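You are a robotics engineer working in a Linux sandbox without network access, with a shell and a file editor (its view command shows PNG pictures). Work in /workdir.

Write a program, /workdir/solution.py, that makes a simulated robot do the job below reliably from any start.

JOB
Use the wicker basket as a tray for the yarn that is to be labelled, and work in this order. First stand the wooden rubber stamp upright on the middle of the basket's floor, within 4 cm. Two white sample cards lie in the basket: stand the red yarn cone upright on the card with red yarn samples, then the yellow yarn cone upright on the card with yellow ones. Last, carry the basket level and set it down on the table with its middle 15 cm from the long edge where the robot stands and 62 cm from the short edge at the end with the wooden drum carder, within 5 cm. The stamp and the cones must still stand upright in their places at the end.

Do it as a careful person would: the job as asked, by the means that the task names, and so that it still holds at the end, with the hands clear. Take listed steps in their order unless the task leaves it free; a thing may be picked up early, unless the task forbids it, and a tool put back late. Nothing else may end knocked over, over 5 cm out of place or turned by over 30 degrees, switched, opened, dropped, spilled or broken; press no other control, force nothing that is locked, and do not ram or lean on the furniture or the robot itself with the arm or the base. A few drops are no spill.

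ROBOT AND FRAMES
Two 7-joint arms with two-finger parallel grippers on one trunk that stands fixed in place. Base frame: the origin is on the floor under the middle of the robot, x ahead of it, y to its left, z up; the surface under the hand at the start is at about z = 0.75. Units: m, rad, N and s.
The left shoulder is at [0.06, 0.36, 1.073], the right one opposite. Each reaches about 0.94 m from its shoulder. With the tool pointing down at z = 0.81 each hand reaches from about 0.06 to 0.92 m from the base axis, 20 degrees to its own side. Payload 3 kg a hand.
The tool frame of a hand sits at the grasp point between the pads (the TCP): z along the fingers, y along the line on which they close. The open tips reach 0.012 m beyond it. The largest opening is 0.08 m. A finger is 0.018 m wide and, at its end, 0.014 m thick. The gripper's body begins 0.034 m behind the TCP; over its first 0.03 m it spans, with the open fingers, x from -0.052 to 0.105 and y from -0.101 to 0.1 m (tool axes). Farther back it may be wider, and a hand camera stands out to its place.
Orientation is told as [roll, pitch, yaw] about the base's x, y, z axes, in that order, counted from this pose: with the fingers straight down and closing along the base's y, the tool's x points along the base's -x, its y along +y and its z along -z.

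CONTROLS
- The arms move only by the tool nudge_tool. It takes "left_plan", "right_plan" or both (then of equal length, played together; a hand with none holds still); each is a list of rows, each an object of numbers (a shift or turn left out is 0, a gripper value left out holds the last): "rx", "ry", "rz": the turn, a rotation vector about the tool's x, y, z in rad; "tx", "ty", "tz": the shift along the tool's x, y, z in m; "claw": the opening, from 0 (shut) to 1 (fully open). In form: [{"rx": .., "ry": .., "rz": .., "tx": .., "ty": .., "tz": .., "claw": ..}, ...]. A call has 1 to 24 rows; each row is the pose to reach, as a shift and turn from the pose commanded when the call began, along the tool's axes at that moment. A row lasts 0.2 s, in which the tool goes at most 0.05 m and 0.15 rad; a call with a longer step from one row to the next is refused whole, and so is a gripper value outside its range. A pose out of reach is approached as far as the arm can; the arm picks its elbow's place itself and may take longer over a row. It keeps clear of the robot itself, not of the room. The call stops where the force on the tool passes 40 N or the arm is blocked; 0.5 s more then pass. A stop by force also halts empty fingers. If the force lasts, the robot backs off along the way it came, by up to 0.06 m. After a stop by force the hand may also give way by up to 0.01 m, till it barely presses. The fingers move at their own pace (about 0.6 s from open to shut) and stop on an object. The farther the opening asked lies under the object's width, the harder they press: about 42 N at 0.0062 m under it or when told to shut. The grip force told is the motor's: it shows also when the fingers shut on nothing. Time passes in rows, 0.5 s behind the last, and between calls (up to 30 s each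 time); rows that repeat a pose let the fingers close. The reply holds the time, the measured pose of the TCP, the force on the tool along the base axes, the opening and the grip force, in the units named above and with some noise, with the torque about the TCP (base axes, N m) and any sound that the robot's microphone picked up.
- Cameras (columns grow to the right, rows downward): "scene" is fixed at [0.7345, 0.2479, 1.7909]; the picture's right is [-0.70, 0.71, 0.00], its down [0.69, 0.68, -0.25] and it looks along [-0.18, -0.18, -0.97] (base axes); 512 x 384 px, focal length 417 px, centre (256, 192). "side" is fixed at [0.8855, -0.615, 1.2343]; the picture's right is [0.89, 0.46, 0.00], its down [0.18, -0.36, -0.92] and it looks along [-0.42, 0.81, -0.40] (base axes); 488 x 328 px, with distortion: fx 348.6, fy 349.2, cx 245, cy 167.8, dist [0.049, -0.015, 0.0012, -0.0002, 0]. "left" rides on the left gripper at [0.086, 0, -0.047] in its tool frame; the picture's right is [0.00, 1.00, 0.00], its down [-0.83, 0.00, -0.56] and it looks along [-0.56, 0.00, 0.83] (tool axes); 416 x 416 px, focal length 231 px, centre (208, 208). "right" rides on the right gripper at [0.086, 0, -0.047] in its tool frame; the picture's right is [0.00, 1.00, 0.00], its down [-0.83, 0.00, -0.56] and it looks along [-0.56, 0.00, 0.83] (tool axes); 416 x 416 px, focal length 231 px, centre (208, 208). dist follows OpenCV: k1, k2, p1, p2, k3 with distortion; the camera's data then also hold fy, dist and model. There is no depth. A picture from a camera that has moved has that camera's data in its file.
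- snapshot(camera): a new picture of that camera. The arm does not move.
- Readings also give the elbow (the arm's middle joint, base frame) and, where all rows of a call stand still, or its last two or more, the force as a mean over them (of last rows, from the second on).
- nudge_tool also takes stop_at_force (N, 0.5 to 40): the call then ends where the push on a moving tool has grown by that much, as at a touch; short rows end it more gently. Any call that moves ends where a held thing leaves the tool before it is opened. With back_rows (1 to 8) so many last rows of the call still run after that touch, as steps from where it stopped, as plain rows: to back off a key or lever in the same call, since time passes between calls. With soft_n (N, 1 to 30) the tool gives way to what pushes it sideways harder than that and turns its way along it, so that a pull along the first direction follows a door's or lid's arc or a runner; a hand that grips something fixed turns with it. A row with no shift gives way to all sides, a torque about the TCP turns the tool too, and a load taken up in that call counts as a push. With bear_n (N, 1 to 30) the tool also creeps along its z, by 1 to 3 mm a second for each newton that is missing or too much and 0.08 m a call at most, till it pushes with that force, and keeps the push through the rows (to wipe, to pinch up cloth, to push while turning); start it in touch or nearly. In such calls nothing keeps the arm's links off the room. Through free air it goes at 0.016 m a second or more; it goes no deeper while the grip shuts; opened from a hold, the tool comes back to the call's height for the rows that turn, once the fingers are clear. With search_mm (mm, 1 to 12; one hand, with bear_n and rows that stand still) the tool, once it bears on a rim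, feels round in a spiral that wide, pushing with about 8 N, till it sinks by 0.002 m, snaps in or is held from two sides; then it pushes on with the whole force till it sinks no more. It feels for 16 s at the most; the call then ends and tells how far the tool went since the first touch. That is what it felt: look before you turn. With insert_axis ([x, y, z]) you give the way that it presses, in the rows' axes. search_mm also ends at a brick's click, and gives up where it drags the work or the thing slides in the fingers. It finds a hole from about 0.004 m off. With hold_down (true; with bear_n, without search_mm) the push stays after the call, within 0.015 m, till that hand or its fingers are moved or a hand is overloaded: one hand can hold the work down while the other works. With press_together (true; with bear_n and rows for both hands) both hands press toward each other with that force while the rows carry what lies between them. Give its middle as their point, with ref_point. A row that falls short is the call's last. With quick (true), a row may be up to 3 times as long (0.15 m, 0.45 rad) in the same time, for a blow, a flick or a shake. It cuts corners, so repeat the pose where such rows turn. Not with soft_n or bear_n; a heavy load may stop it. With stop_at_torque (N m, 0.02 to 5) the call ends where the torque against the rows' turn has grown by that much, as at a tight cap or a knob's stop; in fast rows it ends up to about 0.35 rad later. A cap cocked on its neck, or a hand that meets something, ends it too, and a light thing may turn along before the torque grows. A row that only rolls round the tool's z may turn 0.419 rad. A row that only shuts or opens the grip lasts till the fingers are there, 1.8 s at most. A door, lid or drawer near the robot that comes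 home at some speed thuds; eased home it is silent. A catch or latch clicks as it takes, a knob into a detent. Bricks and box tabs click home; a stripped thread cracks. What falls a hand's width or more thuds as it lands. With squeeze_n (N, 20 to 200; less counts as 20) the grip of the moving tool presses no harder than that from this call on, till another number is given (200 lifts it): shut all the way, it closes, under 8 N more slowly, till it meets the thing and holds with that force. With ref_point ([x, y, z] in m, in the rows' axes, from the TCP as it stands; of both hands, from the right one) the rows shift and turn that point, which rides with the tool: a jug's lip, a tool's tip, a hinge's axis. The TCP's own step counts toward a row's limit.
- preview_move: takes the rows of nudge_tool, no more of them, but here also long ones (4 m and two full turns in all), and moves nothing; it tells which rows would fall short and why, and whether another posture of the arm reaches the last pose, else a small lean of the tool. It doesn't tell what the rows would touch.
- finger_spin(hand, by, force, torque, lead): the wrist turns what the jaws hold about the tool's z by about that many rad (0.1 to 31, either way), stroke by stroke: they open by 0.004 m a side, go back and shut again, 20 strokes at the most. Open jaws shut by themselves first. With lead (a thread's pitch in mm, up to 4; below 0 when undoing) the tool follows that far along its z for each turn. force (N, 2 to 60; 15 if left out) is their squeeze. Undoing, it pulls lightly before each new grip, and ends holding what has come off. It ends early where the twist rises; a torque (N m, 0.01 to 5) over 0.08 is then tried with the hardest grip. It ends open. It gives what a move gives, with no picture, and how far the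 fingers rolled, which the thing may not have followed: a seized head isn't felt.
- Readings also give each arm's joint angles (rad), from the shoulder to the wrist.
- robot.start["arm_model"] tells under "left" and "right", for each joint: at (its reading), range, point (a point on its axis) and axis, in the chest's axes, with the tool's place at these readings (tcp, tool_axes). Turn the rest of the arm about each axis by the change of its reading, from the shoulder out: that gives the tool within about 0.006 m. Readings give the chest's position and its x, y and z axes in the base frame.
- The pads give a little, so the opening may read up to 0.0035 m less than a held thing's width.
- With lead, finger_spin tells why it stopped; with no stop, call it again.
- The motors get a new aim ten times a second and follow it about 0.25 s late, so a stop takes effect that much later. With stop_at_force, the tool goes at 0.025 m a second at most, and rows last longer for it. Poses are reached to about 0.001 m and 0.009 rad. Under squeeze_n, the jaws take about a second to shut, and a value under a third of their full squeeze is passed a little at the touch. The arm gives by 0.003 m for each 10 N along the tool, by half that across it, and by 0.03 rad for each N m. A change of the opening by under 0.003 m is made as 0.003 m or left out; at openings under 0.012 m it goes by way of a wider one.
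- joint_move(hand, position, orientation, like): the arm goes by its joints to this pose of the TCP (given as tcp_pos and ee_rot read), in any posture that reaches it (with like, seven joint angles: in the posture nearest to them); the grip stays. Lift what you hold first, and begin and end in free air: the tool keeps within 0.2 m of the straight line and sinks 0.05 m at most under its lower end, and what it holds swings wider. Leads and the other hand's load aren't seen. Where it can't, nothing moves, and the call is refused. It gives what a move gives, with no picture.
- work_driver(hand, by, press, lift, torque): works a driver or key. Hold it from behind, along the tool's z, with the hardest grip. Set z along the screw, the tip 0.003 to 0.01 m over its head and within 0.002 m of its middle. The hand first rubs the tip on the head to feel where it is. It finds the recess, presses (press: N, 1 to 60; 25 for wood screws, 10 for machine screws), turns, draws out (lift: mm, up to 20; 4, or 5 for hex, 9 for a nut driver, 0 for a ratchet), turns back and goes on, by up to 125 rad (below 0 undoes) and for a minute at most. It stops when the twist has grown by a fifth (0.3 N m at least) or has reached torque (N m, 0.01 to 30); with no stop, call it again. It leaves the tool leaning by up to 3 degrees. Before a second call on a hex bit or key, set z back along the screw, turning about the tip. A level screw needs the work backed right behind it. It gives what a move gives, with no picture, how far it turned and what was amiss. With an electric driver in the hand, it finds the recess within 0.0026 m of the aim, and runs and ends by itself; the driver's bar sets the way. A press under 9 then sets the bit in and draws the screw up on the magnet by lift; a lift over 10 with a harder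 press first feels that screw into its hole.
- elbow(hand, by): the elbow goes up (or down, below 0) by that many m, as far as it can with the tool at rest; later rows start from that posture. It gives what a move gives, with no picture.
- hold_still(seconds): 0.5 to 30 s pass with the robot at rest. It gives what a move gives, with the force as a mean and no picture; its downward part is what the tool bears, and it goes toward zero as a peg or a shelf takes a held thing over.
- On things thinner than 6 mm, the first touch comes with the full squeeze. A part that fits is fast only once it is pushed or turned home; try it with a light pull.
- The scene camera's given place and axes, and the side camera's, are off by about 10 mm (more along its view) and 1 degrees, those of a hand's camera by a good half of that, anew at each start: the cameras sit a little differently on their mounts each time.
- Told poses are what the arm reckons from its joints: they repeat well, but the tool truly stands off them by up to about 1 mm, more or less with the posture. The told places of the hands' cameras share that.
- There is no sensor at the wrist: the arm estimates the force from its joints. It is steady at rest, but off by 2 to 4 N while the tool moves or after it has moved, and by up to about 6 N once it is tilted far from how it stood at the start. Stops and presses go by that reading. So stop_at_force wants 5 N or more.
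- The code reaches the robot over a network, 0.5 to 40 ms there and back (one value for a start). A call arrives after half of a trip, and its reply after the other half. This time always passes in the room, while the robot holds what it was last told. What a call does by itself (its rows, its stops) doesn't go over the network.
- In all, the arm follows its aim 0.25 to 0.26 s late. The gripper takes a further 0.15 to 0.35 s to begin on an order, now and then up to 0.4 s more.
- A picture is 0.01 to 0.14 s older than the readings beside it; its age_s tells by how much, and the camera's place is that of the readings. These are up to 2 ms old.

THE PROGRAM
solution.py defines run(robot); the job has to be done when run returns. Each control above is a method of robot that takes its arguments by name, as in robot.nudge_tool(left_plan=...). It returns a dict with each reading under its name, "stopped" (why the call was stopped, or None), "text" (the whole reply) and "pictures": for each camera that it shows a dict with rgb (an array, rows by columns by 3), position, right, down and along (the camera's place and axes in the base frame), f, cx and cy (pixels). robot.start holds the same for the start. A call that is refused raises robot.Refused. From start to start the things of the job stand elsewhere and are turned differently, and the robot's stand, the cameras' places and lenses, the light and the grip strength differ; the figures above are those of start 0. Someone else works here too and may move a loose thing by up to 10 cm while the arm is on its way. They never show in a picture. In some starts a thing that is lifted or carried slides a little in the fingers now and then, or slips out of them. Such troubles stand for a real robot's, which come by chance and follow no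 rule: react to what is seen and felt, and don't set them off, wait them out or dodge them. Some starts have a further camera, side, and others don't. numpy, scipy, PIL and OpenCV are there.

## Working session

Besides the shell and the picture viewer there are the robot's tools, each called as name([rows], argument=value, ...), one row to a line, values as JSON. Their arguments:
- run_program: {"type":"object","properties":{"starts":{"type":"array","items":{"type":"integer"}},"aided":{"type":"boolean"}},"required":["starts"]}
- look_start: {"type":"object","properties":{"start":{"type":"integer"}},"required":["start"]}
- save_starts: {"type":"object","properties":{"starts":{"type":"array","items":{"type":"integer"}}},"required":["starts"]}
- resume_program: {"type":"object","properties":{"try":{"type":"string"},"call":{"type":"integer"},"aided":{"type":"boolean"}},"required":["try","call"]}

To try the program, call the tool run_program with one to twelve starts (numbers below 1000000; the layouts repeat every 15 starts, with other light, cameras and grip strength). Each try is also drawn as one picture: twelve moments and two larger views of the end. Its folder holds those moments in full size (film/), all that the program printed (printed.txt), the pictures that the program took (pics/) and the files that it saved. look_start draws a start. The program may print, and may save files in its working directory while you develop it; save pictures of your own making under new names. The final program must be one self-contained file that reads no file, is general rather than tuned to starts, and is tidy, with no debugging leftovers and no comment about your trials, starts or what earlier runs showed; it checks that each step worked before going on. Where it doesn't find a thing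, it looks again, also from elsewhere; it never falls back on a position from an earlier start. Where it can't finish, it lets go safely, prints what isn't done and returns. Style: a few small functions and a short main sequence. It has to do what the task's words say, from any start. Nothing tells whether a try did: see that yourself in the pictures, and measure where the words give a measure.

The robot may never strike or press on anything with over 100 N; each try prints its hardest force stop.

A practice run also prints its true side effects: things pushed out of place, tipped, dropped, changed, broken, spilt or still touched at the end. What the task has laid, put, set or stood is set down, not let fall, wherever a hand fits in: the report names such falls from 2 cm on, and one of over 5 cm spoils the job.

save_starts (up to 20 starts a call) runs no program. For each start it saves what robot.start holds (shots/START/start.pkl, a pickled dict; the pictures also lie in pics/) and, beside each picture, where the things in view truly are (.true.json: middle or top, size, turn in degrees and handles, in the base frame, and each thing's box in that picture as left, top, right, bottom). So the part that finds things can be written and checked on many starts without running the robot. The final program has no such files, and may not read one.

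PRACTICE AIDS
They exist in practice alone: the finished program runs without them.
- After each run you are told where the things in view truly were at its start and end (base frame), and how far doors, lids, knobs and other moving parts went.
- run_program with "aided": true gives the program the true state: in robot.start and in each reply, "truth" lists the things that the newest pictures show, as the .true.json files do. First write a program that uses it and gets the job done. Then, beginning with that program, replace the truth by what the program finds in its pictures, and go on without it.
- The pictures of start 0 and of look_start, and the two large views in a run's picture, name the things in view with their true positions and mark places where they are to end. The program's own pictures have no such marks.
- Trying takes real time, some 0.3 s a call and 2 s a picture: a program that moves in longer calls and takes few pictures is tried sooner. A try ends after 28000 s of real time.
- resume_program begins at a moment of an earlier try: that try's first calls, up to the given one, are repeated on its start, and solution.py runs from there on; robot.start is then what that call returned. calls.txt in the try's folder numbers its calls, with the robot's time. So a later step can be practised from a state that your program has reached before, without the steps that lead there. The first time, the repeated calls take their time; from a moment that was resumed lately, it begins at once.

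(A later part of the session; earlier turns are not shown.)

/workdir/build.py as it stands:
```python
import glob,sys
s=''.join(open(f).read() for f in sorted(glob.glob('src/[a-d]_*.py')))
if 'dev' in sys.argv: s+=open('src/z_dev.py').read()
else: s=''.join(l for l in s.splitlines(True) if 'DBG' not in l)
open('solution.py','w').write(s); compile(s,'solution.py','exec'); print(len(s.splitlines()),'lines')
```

View /workdir/runs/050_start347/film.png

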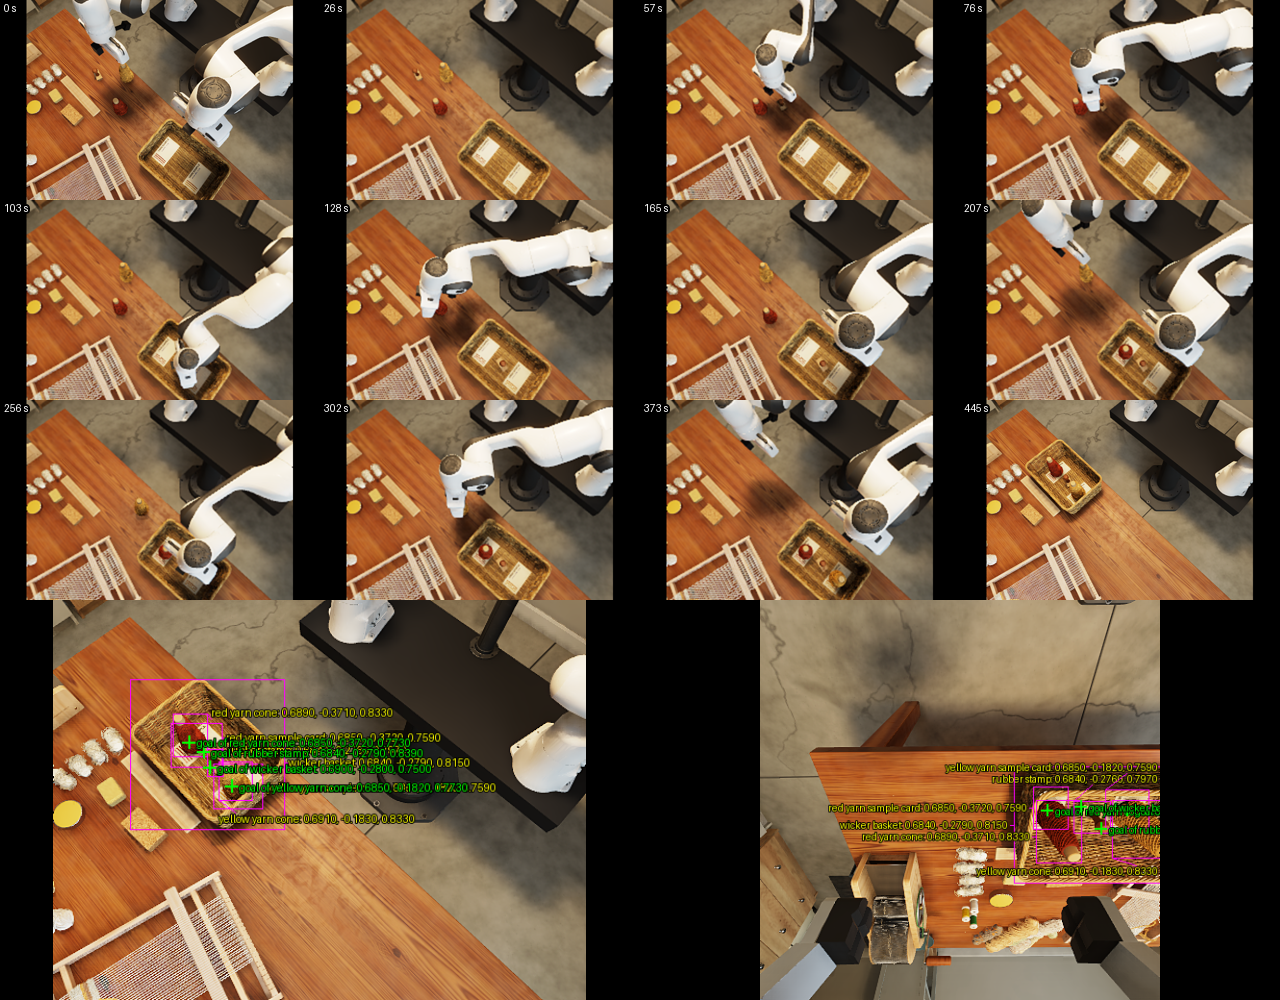

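run_program(starts=[348,349,350,351,352,353,354,355,356,357,358,359])

```text
start 348: the program ran to its end; ended at 369 s after 306 calls; force stops 0; side effects: none; picture: runs/051_start348/film.png
truly, at the start (base frame, m): rubber stamp middle [0.656, -0.179, 0.789], turned 153.0 degrees; wicker basket middle [0.61, 0.367, 0.815], turned 100.0 degrees; red yarn cone middle [0.673, 0.016, 0.825], turned -11.0 degrees; red yarn sample card middle [0.594, 0.461, 0.759], turned 10.0 degrees; yellow yarn cone middle [0.551, -0.076, 0.825], turned 71.0 degrees; yellow yarn sample card middle [0.626, 0.273, 0.759], turned 10.0 degrees; pine table front strip top [0.62, 0.15, 0.75], turned -90.0 degrees; wide shed stick middle [0.795, -0.235, 0.754], turned -90.0 degrees; sanding block middle [0.89, -0.17, 0.765], turned -86.0 degrees
truly, at the end (base frame, m): rubber stamp middle [0.641, -0.188, 0.797], turned 172.0 degrees; wicker basket middle [0.634, -0.183, 0.815], turned 90.0 degrees; red yarn cone middle [0.633, -0.087, 0.833], turned -31.0 degrees; red yarn sample card middle [0.634, -0.086, 0.759], turned 0.0 degrees; yellow yarn cone middle [0.639, -0.277, 0.833], turned 48.0 degrees; yellow yarn sample card middle [0.635, -0.277, 0.759], turned 0.0 degrees; pine table front strip top [0.62, 0.15, 0.75], turned -90.0 degrees
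truly, parts that move: warp beam turns from 0 (shut) to -14 (open) degrees: -0 at the start, -0 to -0 on the way, -0 at the end; warp beam wing nut turns from 0 (shut) to 180 (open) degrees: 0 at the start, 0 to 0 on the way, 0 at the end; row counter reset key slides from 0 (shut) to 2 (open) mm: -0 at the start, -0 to -0 on the way, -0 at the end; row counter count key slides from 0 (shut) to 2 (open) mm: -0 at the start, -0 to -0 on the way, -0 at the end
The red cone slipped out of the fingers.
The yellow cone slipped out of the fingers.
Done: the loaded basket stands in its place.

start 349: the program ran to its end; ended at 308 s after 230 calls; force stops 0; side effects: none; picture: runs/051_start349/film.png
truly, at the start (base frame, m): rubber stamp middle [0.769, -0.217, 0.789], turned -97.0 degrees; wicker basket middle [0.696, 0.285, 0.815], turned 87.0 degrees; red yarn cone middle [0.809, -0.061, 0.825], turned 110.0 degrees; red yarn sample card middle [0.702, 0.38, 0.759], turned -3.0 degrees; yellow yarn cone middle [0.677, -0.089, 0.825], turned 20.0 degrees; yellow yarn sample card middle [0.69, 0.19, 0.759], turned -3.0 degrees; pine table front strip top [0.72, 0.1, 0.75], turned -90.0 degrees
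truly, at the end (base frame, m): rubber stamp middle [0.732, -0.23, 0.797], turned -124.0 degrees; wicker basket middle [0.732, -0.231, 0.815], turned 90.0 degrees; red yarn cone middle [0.731, -0.135, 0.833], turned -177.0 degrees; red yarn sample card middle [0.732, -0.134, 0.759], turned 0.0 degrees; yellow yarn cone middle [0.736, -0.33, 0.833], turned 22.0 degrees; yellow yarn sample card middle [0.733, -0.326, 0.759], turned -1.0 degrees; pine table front strip top [0.72, 0.1, 0.75], turned -90.0 degrees
truly, parts that move: warp beam turns from 0 (shut) to -14 (open) degrees: -0 at the start, -0 to -0 on the way, -0 at the end; warp beam wing nut turns from 0 (shut) to 180 (open) degrees: 0 at the start, 0 to 0 on the way, 0 at the end; row counter reset key slides from 0 (shut) to 2 (open) mm: -0 at the start, -0 to -0 on the way, -0 at the end; row counter count key slides from 0 (shut) to 2 (open) mm: -0 at the start, -0 to -0 on the way, -0 at the end
Done: the loaded basket stands in its place.

start 350: the program ran to its end; ended at 247 s after 192 calls; force stops 0; side effects: none; picture: runs/051_start350/film.png
truly, at the start (base frame, m): rubber stamp middle [0.71, -0.282, 0.789], turned 106.0 degrees; wicker basket middle [0.693, 0.109, 0.815], turned 100.0 degrees; red yarn cone middle [0.742, -0.167, 0.825], turned -83.0 degrees; red yarn sample card middle [0.676, 0.202, 0.759], turned 10.0 degrees; yellow yarn cone middle [0.618, -0.194, 0.825], turned 84.0 degrees; yellow yarn sample card middle [0.71, 0.015, 0.759], turned 10.0 degrees; pine table front strip top [0.67, 0.05, 0.75], turned -90.0 degrees; wide shed stick middle [0.845, -0.335, 0.754], turned -90.0 degrees
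truly, at the end (base frame, m): rubber stamp middle [0.689, -0.281, 0.797], turned 56.0 degrees; wicker basket middle [0.689, -0.282, 0.815], turned 90.0 degrees; red yarn cone middle [0.69, -0.186, 0.833], turned -93.0 degrees; red yarn sample card middle [0.689, -0.188, 0.759], turned 1.0 degrees; yellow yarn cone middle [0.692, -0.372, 0.833], turned 74.0 degrees; yellow yarn sample card middle [0.689, -0.378, 0.759], turned 0.0 degrees; pine table front strip top [0.67, 0.05, 0.75], turned -90.0 degrees
truly, parts that move: warp beam turns from 0 (shut) to -14 (open) degrees: -0 at the start, -0 to -0 on the way, -0 at the end; warp beam wing nut turns from 0 (shut) to 180 (open) degrees: 0 at the start, 0 to 0 on the way, 0 at the end; row counter reset key slides from 0 (shut) to 2 (open) mm: -0 at the start, -0 to -0 on the way, -0 at the end; row counter count key slides from 0 (shut) to 2 (open) mm: -0 at the start, -0 to -0 on the way, -0 at the end
Done: the loaded basket stands in its place.

start 351: the program ran to its end; ended at 231 s after 193 calls; force stops 0; side effects: none; picture: runs/051_start351/film.png
truly, at the start (base frame, m): rubber stamp middle [0.647, -0.157, 0.789], turned 147.0 degrees; wicker basket middle [0.602, 0.307, 0.815], turned 87.0 degrees; red yarn cone middle [0.735, -0.011, 0.825], turned -157.0 degrees; red yarn sample card middle [0.606, 0.402, 0.759], turned -3.0 degrees; yellow yarn cone middle [0.616, -0.036, 0.825], turned -135.0 degrees; yellow yarn sample card middle [0.598, 0.212, 0.759], turned -3.0 degrees; pine table front strip top [0.62, 0.15, 0.75], turned -90.0 degrees; wide shed stick middle [0.795, -0.235, 0.754], turned -90.0 degrees; sanding block middle [0.89, -0.17, 0.765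], turned -86.0 degrees; waxing sponge middle [0.89, -0.32, 0.764]
truly, at the end (base frame, m): rubber stamp middle [0.642, -0.175, 0.797], turned 139.0 degrees; wicker basket middle [0.64, -0.175, 0.815], turned 89.0 degrees; red yarn cone middle [0.642, -0.08, 0.833], turned -165.0 degrees; red yarn sample card middle [0.642, -0.079, 0.759], turned 0.0 degrees; yellow yarn cone middle [0.643, -0.269, 0.833], turned -133.0 degrees; yellow yarn sample card middle [0.639, -0.269, 0.759], turned -1.0 degrees; pine table front strip top [0.62, 0.15, 0.75], turned -90.0 degrees
truly, parts that move: warp beam turns from 0 (shut) to -14 (open) degrees: -0 at the start, -0 to -0 on the way, -0 at the end; warp beam wing nut turns from 0 (shut) to 180 (open) degrees: 0 at the start, 0 to 0 on the way, 0 at the end; row counter reset key slides from 0 (shut) to 2 (open) mm: -0 at the start, -0 to -0 on the way, -0 at the end; row counter count key slides from 0 (shut) to 2 (open) mm: -0 at the start, -0 to -0 on the way, -0 at the end
Done: the loaded basket stands in its place.

start 352: the program ran to its end; ended at 288 s after 230 calls; force stops 0; side effects: none; picture: runs/051_start352/film.png
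truly, at the start (base frame, m): rubber stamp middle [0.711, -0.134, 0.789], turned 134.0 degrees; wicker basket middle [0.636, 0.3, 0.815], turned -94.0 degrees; red yarn cone middle [0.734, -0.033, 0.825], turned -115.0 degrees; red yarn sample card middle [0.629, 0.205, 0.759], turned 176.0 degrees; yellow yarn cone middle [0.598, -0.006, 0.825], turned 41.0 degrees; yellow yarn sample card middle [0.643, 0.395, 0.759], turned 176.0 degrees; pine table front strip top [0.62, 0.1, 0.75], turned -90.0 degrees; wide shed stick middle [0.795, -0.285, 0.754], turned -90.0 degrees; sanding block middle [0.89, -0.22, 0.765], turned -86.0 degrees; waxing sponge middle [0.89, -0.37, 0.764]
truly, at the end (base frame, m): rubber stamp middle [0.645, -0.232, 0.797], turned 137.0 degrees; wicker basket middle [0.643, -0.23, 0.815], turned -90.0 degrees; red yarn cone middle [0.645, -0.324, 0.833], turned -107.0 degrees; red yarn sample card middle [0.643, -0.326, 0.759], turned 180.0 degrees; yellow yarn cone middle [0.644, -0.138, 0.833], turned 45.0 degrees; yellow yarn sample card middle [0.643, -0.137, 0.759], turned 180.0 degrees; pine table front strip top [0.62, 0.1, 0.75], turned -90.0 degrees
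truly, parts that move: warp beam turns from 0 (shut) to -14 (open) degrees: -0 at the start, -0 to -0 on the way, -0 at the end; warp beam wing nut turns from 0 (shut) to 180 (open) degrees: 0 at the start, 0 to 0 on the way, 0 at the end; row counter count key slides from 0 (shut) to 2 (open) mm: -0 at the start, -0 to -0 on the way, -0 at the end; row counter reset key slides from 0 (shut) to 2 (open) mm: -0 at the start, -0 to -0 on the way, -0 at the end
Done: the loaded basket stands in its place.

start 353: the program ran to its end; ended at 283 s after 231 calls; force stops 0; side effects: none; picture: runs/051_start353/film.png
truly, at the start (base frame, m): rubber stamp middle [0.587, -0.171, 0.789], turned -159.0 degrees; wicker basket middle [0.628, 0.457, 0.815], turned -88.0 degrees; red yarn cone middle [0.706, -0.055, 0.825], turned 13.0 degrees; red yarn sample card middle [0.631, 0.362, 0.759], turned -178.0 degrees; yellow yarn cone middle [0.551, -0.07, 0.825], turned -49.0 degrees; yellow yarn sample card middle [0.625, 0.552, 0.759], turned -178.0 degrees; pine table front strip top [0.62, 0.1, 0.75], turned -90.0 degrees
truly, at the end (base frame, m): rubber stamp middle [0.642, -0.231, 0.797], turned -171.0 degrees; wicker basket middle [0.639, -0.23, 0.815], turned -90.0 degrees; red yarn cone middle [0.641, -0.321, 0.833], turned 17.0 degrees; red yarn sample card middle [0.641, -0.323, 0.759], turned -179.0 degrees; yellow yarn cone middle [0.64, -0.136, 0.833], turned -51.0 degrees; yellow yarn sample card middle [0.639, -0.135, 0.759], turned -180.0 degrees; pine table front strip top [0.62, 0.1, 0.75], turned -90.0 degrees
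truly, parts that move: warp beam turns from 0 (shut) to -14 (open) degrees: -0 at the start, -0 to -0 on the way, -0 at the end; warp beam wing nut turns from 0 (shut) to 180 (open) degrees: 0 at the start, 0 to 0 on the way, 0 at the end; row counter reset key slides from 0 (shut) to 2 (open) mm: -0 at the start, -0 to -0 on the way, -0 at the end; row counter count key slides from 0 (shut) to 2 (open) mm: -0 at the start, -0 to -0 on the way, -0 at the end
The red cone slipped out of the fingers.
Done: the loaded basket stands in its place.

start 354: the program ran to its end; ended at 281 s after 230 calls; force stops 0; side effects: none; picture: runs/051_start354/film.png
truly, at the start (base frame, m): rubber stamp middle [0.629, -0.253, 0.789], turned -34.0 degrees; wicker basket middle [0.69, 0.2, 0.815], turned -90.0 degrees; red yarn cone middle [0.776, -0.092, 0.825], turned 28.0 degrees; red yarn sample card middle [0.69, 0.105, 0.759], turned 180.0 degrees; yellow yarn cone middle [0.586, -0.09, 0.825], turned 83.0 degrees; yellow yarn sample card middle [0.69, 0.295, 0.759], turned 180.0 degrees; pine table front strip top [0.67, 0.05, 0.75], turned -90.0 degrees
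truly, at the end (base frame, m): rubber stamp middle [0.697, -0.275, 0.797], turned -46.0 degrees; wicker basket middle [0.699, -0.274, 0.815], turned -91.0 degrees; red yarn cone middle [0.694, -0.371, 0.833], turned 24.0 degrees; red yarn sample card middle [0.698, -0.369, 0.759], turned 180.0 degrees; yellow yarn cone middle [0.703, -0.182, 0.833], turned 83.0 degrees; yellow yarn sample card middle [0.7, -0.178, 0.759], turned 180.0 degrees; pine table front strip top [0.67, 0.05, 0.75], turned -90.0 degrees
truly, parts that move: warp beam turns from 0 (shut) to -14 (open) degrees: -0 at the start, -0 to -0 on the way, -0 at the end; warp beam wing nut turns from 0 (shut) to 180 (open) degrees: 0 at the start, 0 to 0 on the way, 0 at the end; row counter reset key slides from 0 (shut) to 2 (open) mm: -0 at the start, -0 to -0 on the way, -0 at the end; row counter count key slides from 0 (shut) to 2 (open) mm: -0 at the start, -0 to -0 on the way, -0 at the end
Done: the loaded basket stands in its place.

start 355: the program ran to its end; ended at 286 s after 230 calls; force stops 0; side effects: none; picture: runs/051_start355/film.png
truly, at the start (base frame, m): rubber stamp middle [0.724, -0.265, 0.789], turned 103.0 degrees; wicker basket middle [0.771, 0.302, 0.815], turned 95.0 degrees; red yarn cone middle [0.767, -0.046, 0.825], turned -49.0 degrees; red yarn sample card middle [0.763, 0.397, 0.759], turned 5.0 degrees; yellow yarn cone middle [0.635, -0.15, 0.825], turned 20.0 degrees; yellow yarn sample card middle [0.779, 0.207, 0.759], turned 5.0 degrees; pine table front strip top [0.72, 0.1, 0.75], turned -90.0 degrees
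truly, at the end (base frame, m): rubber stamp middle [0.729, -0.236, 0.797], turned 138.0 degrees; wicker basket middle [0.731, -0.235, 0.815], turned 90.0 degrees; red yarn cone middle [0.732, -0.143, 0.833], turned -4.0 degrees; red yarn sample card middle [0.731, -0.138, 0.759], turned 0.0 degrees; yellow yarn cone middle [0.733, -0.332, 0.833], turned 16.0 degrees; yellow yarn sample card middle [0.73, -0.329, 0.759], turned 0.0 degrees; pine table front strip top [0.72, 0.1, 0.75], turned -90.0 degrees
truly, parts that move: warp beam turns from 0 (shut) to -14 (open) degrees: -0 at the start, -0 to -0 on the way, -0 at the end; warp beam wing nut turns from 0 (shut) to 180 (open) degrees: 0 at the start, 0 to 0 on the way, 0 at the end; row counter count key slides from 0 (shut) to 2 (open) mm: -0 at the start, -0 to -0 on the way, -0 at the end; row counter reset key slides from 0 (shut) to 2 (open) mm: -0 at the start, -0 to -0 on the way, -0 at the end
Done: the loaded basket stands in its place.

start 356: the program ran to its end; ended at 295 s after 231 calls; force stops 0; side effects: none; picture: runs/051_start356/film.png
truly, at the start (base frame, m): rubber stamp middle [0.61, -0.332, 0.789], turned 87.0 degrees; wicker basket middle [0.679, 0.304, 0.815], turned 91.0 degrees; red yarn cone middle [0.735, -0.102, 0.825], turned -73.0 degrees; red yarn sample card middle [0.678, 0.399, 0.759], turned 1.0 degrees; yellow yarn cone middle [0.581, -0.19, 0.825], turned -155.0 degrees; yellow yarn sample card middle [0.68, 0.209, 0.759], turned 1.0 degrees; pine table front strip top [0.67, 0.05, 0.75], turned -90.0 degrees; wide shed stick middle [0.845, -0.335, 0.754], turned -90.0 degrees
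truly, at the end (base frame, m): rubber stamp middle [0.692, -0.283, 0.797], turned 65.0 degrees; wicker basket middle [0.687, -0.279, 0.815], turned 90.0 degrees; red yarn cone middle [0.69, -0.188, 0.833], turned -25.0 degrees; red yarn sample card middle [0.688, -0.185, 0.759], turned -1.0 degrees; yellow yarn cone middle [0.689, -0.375, 0.833], turned -156.0 degrees; yellow yarn sample card middle [0.687, -0.375, 0.759], turned 0.0 degrees; pine table front strip top [0.67, 0.05, 0.75], turned -90.0 degrees
truly, parts that move: warp beam wing nut turns from 0 (shut) to 180 (open) degrees: 0 at the start, 0 to 0 on the way, 0 at the end; row counter count key slides from 0 (shut) to 2 (open) mm: -0 at the start, -0 to -0 on the way, -0 at the end; warp beam turns from 0 (shut) to -14 (open) degrees: -0 at the start, -0 to -0 on the way, -0 at the end; row counter reset key slides from 0 (shut) to 2 (open) mm: -0 at the start, -0 to -0 on the way, -0 at the end
Done: the loaded basket stands in its place.

start 357: the program ran to its end; ended at 292 s after 231 calls; force stops 0; side effects: none; picture: runs/051_start357/film.png
truly, at the start (base frame, m): rubber stamp middle [0.727, -0.18, 0.789], turned -4.0 degrees; wicker basket middle [0.656, 0.383, 0.815], turned 96.0 degrees; red yarn cone middle [0.759, 0.062, 0.825], turned -74.0 degrees; red yarn sample card middle [0.645, 0.477, 0.759], turned 6.0 degrees; yellow yarn cone middle [0.645, -0.012, 0.825], turned 31.0 degrees; yellow yarn sample card middle [0.667, 0.289, 0.759], turned 6.0 degrees; pine table front strip top [0.67, 0.1, 0.75], turned -90.0 degrees
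truly, at the end (base frame, m): rubber stamp middle [0.684, -0.236, 0.797], turned -14.0 degrees; wicker basket middle [0.68, -0.238, 0.815], turned 90.0 degrees; red yarn cone middle [0.681, -0.139, 0.833], turned -95.0 degrees; red yarn sample card middle [0.68, -0.142, 0.759], turned 1.0 degrees; yellow yarn cone middle [0.684, -0.329, 0.833], turned 25.0 degrees; yellow yarn sample card middle [0.68, -0.332, 0.759], turned 0.0 degrees; pine table front strip top [0.67, 0.1, 0.75], turned -90.0 degrees
truly, parts that move: row counter count key slides from 0 (shut) to 2 (open) mm: -0 at the start, -0 to -0 on the way, -0 at the end; warp beam wing nut turns from 0 (shut) to 180 (open) degrees: 0 at the start, 0 to 0 on the way, 0 at the end; warp beam turns from 0 (shut) to -14 (open) degrees: -0 at the start, -0 to -0 on the way, -0 at the end; row counter reset key slides from 0 (shut) to 2 (open) mm: -0 at the start, -0 to -0 on the way, -0 at the end
Done: the loaded basket stands in its place.

start 358: the program ran to its end; ended at 334 s after 268 calls; force stops 0; side effects: none; picture: runs/051_start358/film.png
truly, at the start (base frame, m): rubber stamp middle [0.601, -0.248, 0.789], turned 46.0 degrees; wicker basket middle [0.62, 0.251, 0.815], turned 98.0 degrees; red yarn cone middle [0.667, -0.076, 0.825], turned -68.0 degrees; red yarn sample card middle [0.607, 0.345, 0.759], turned 8.0 degrees; yellow yarn cone middle [0.552, -0.059, 0.825], turned -50.0 degrees; yellow yarn sample card middle [0.633, 0.157, 0.759], turned 8.0 degrees; pine table front strip top [0.62, 0.05, 0.75], turned -90.0 degrees
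truly, at the end (base frame, m): rubber stamp middle [0.638, -0.276, 0.797], turned 38.0 degrees; wicker basket middle [0.634, -0.278, 0.815], turned 90.0 degrees; red yarn cone middle [0.637, -0.177, 0.833], turned -73.0 degrees; red yarn sample card middle [0.634, -0.183, 0.759], turned 0.0 degrees; yellow yarn cone middle [0.635, -0.364, 0.833], turned -59.0 degrees; yellow yarn sample card middle [0.635, -0.372, 0.759], turned 1.0 degrees; pine table front strip top [0.62, 0.05, 0.75], turned -90.0 degrees
truly, parts that move: warp beam wing nut turns from 0 (shut) to 180 (open) degrees: 0 at the start, 0 to 0 on the way, 0 at the end; row counter reset key slides from 0 (shut) to 2 (open) mm: -0 at the start, -0 to -0 on the way, -0 at the end; warp beam turns from 0 (shut) to -14 (open) degrees: -0 at the start, -0 to -0 on the way, -0 at the end; row counter count key slides from 0 (shut) to 2 (open) mm: -0 at the start, -0 to -0 on the way, -0 at the end
The yellow cone slipped out of the fingers.
Done: the loaded basket stands in its place.

start 359: the program ran to its end; ended at 281 s after 231 calls; force stops 0; side effects: none; picture: runs/051_start359/film.png
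truly, at the start (base frame, m): rubber stamp middle [0.689, -0.245, 0.789], turned -142.0 degrees; wicker basket middle [0.686, 0.289, 0.815], turned -94.0 degrees; red yarn cone middle [0.733, 0.0, 0.825], turned -22.0 degrees; red yarn sample card middle [0.68, 0.194, 0.759], turned 176.0 degrees; yellow yarn cone middle [0.623, -0.15, 0.825], turned -74.0 degrees; yellow yarn sample card middle [0.692, 0.384, 0.759], turned 176.0 degrees; pine table front strip top [0.67, 0.1, 0.75], turned -90.0 degrees
truly, at the end (base frame, m): rubber stamp middle [0.688, -0.229, 0.797], turned -168.0 degrees; wicker basket middle [0.687, -0.23, 0.815], turned -90.0 degrees; red yarn cone middle [0.686, -0.322, 0.833], turned -38.0 degrees; red yarn sample card middle [0.687, -0.324, 0.759], turned 180.0 degrees; yellow yarn cone middle [0.689, -0.136, 0.833], turned -70.0 degrees; yellow yarn sample card middle [0.687, -0.135, 0.759], turned -180.0 degrees; pine table front strip top [0.67, 0.1, 0.75], turned -90.0 degrees
truly, parts that move: warp beam turns from 0 (shut) to -14 (open) degrees: -0 at the start, -0 to -0 on the way, -0 at the end; warp beam wing nut turns from 0 (shut) to 180 (open) degrees: 0 at the start, 0 to 0 on the way, 0 at the end; row counter count key slides from 0 (shut) to 2 (open) mm: -0 at the start, -0 to -0 on the way, -0 at the end; row counter reset key slides from 0 (shut) to 2 (open) mm: -0 at the start, -0 to -0 on the way, -0 at the end
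Done: the loaded basket stands in its place.
```

```bash
cd /workdir && cp solution.py final_v3.py && python3 build.py && cmp solution.py final_v3.py && echo same; grep -c 'DBG\|truth\|pickle\|open(' solution.py; grep -n '^import\|^from' solution.py; cat runs/05[01]_*/printed.txt | sort | uniq -c; grep -l slipped runs/05[01]_*/printed.txt | wc -l
```

```text
759 lines
same
0
10:from collections import namedtuple
11:from itertools import product, takewhile
13:import cv2
14:import numpy as np
15:from scipy.ndimage import maximum_filter1d
16:from scipy.sparse.csgraph import dijkstra
17:from scipy.spatial.transform import Rotation
     24 Done: the loaded basket stands in its place.
      7 The red cone slipped out of the fingers.
     11 The yellow cone slipped out of the fingers.
8
```

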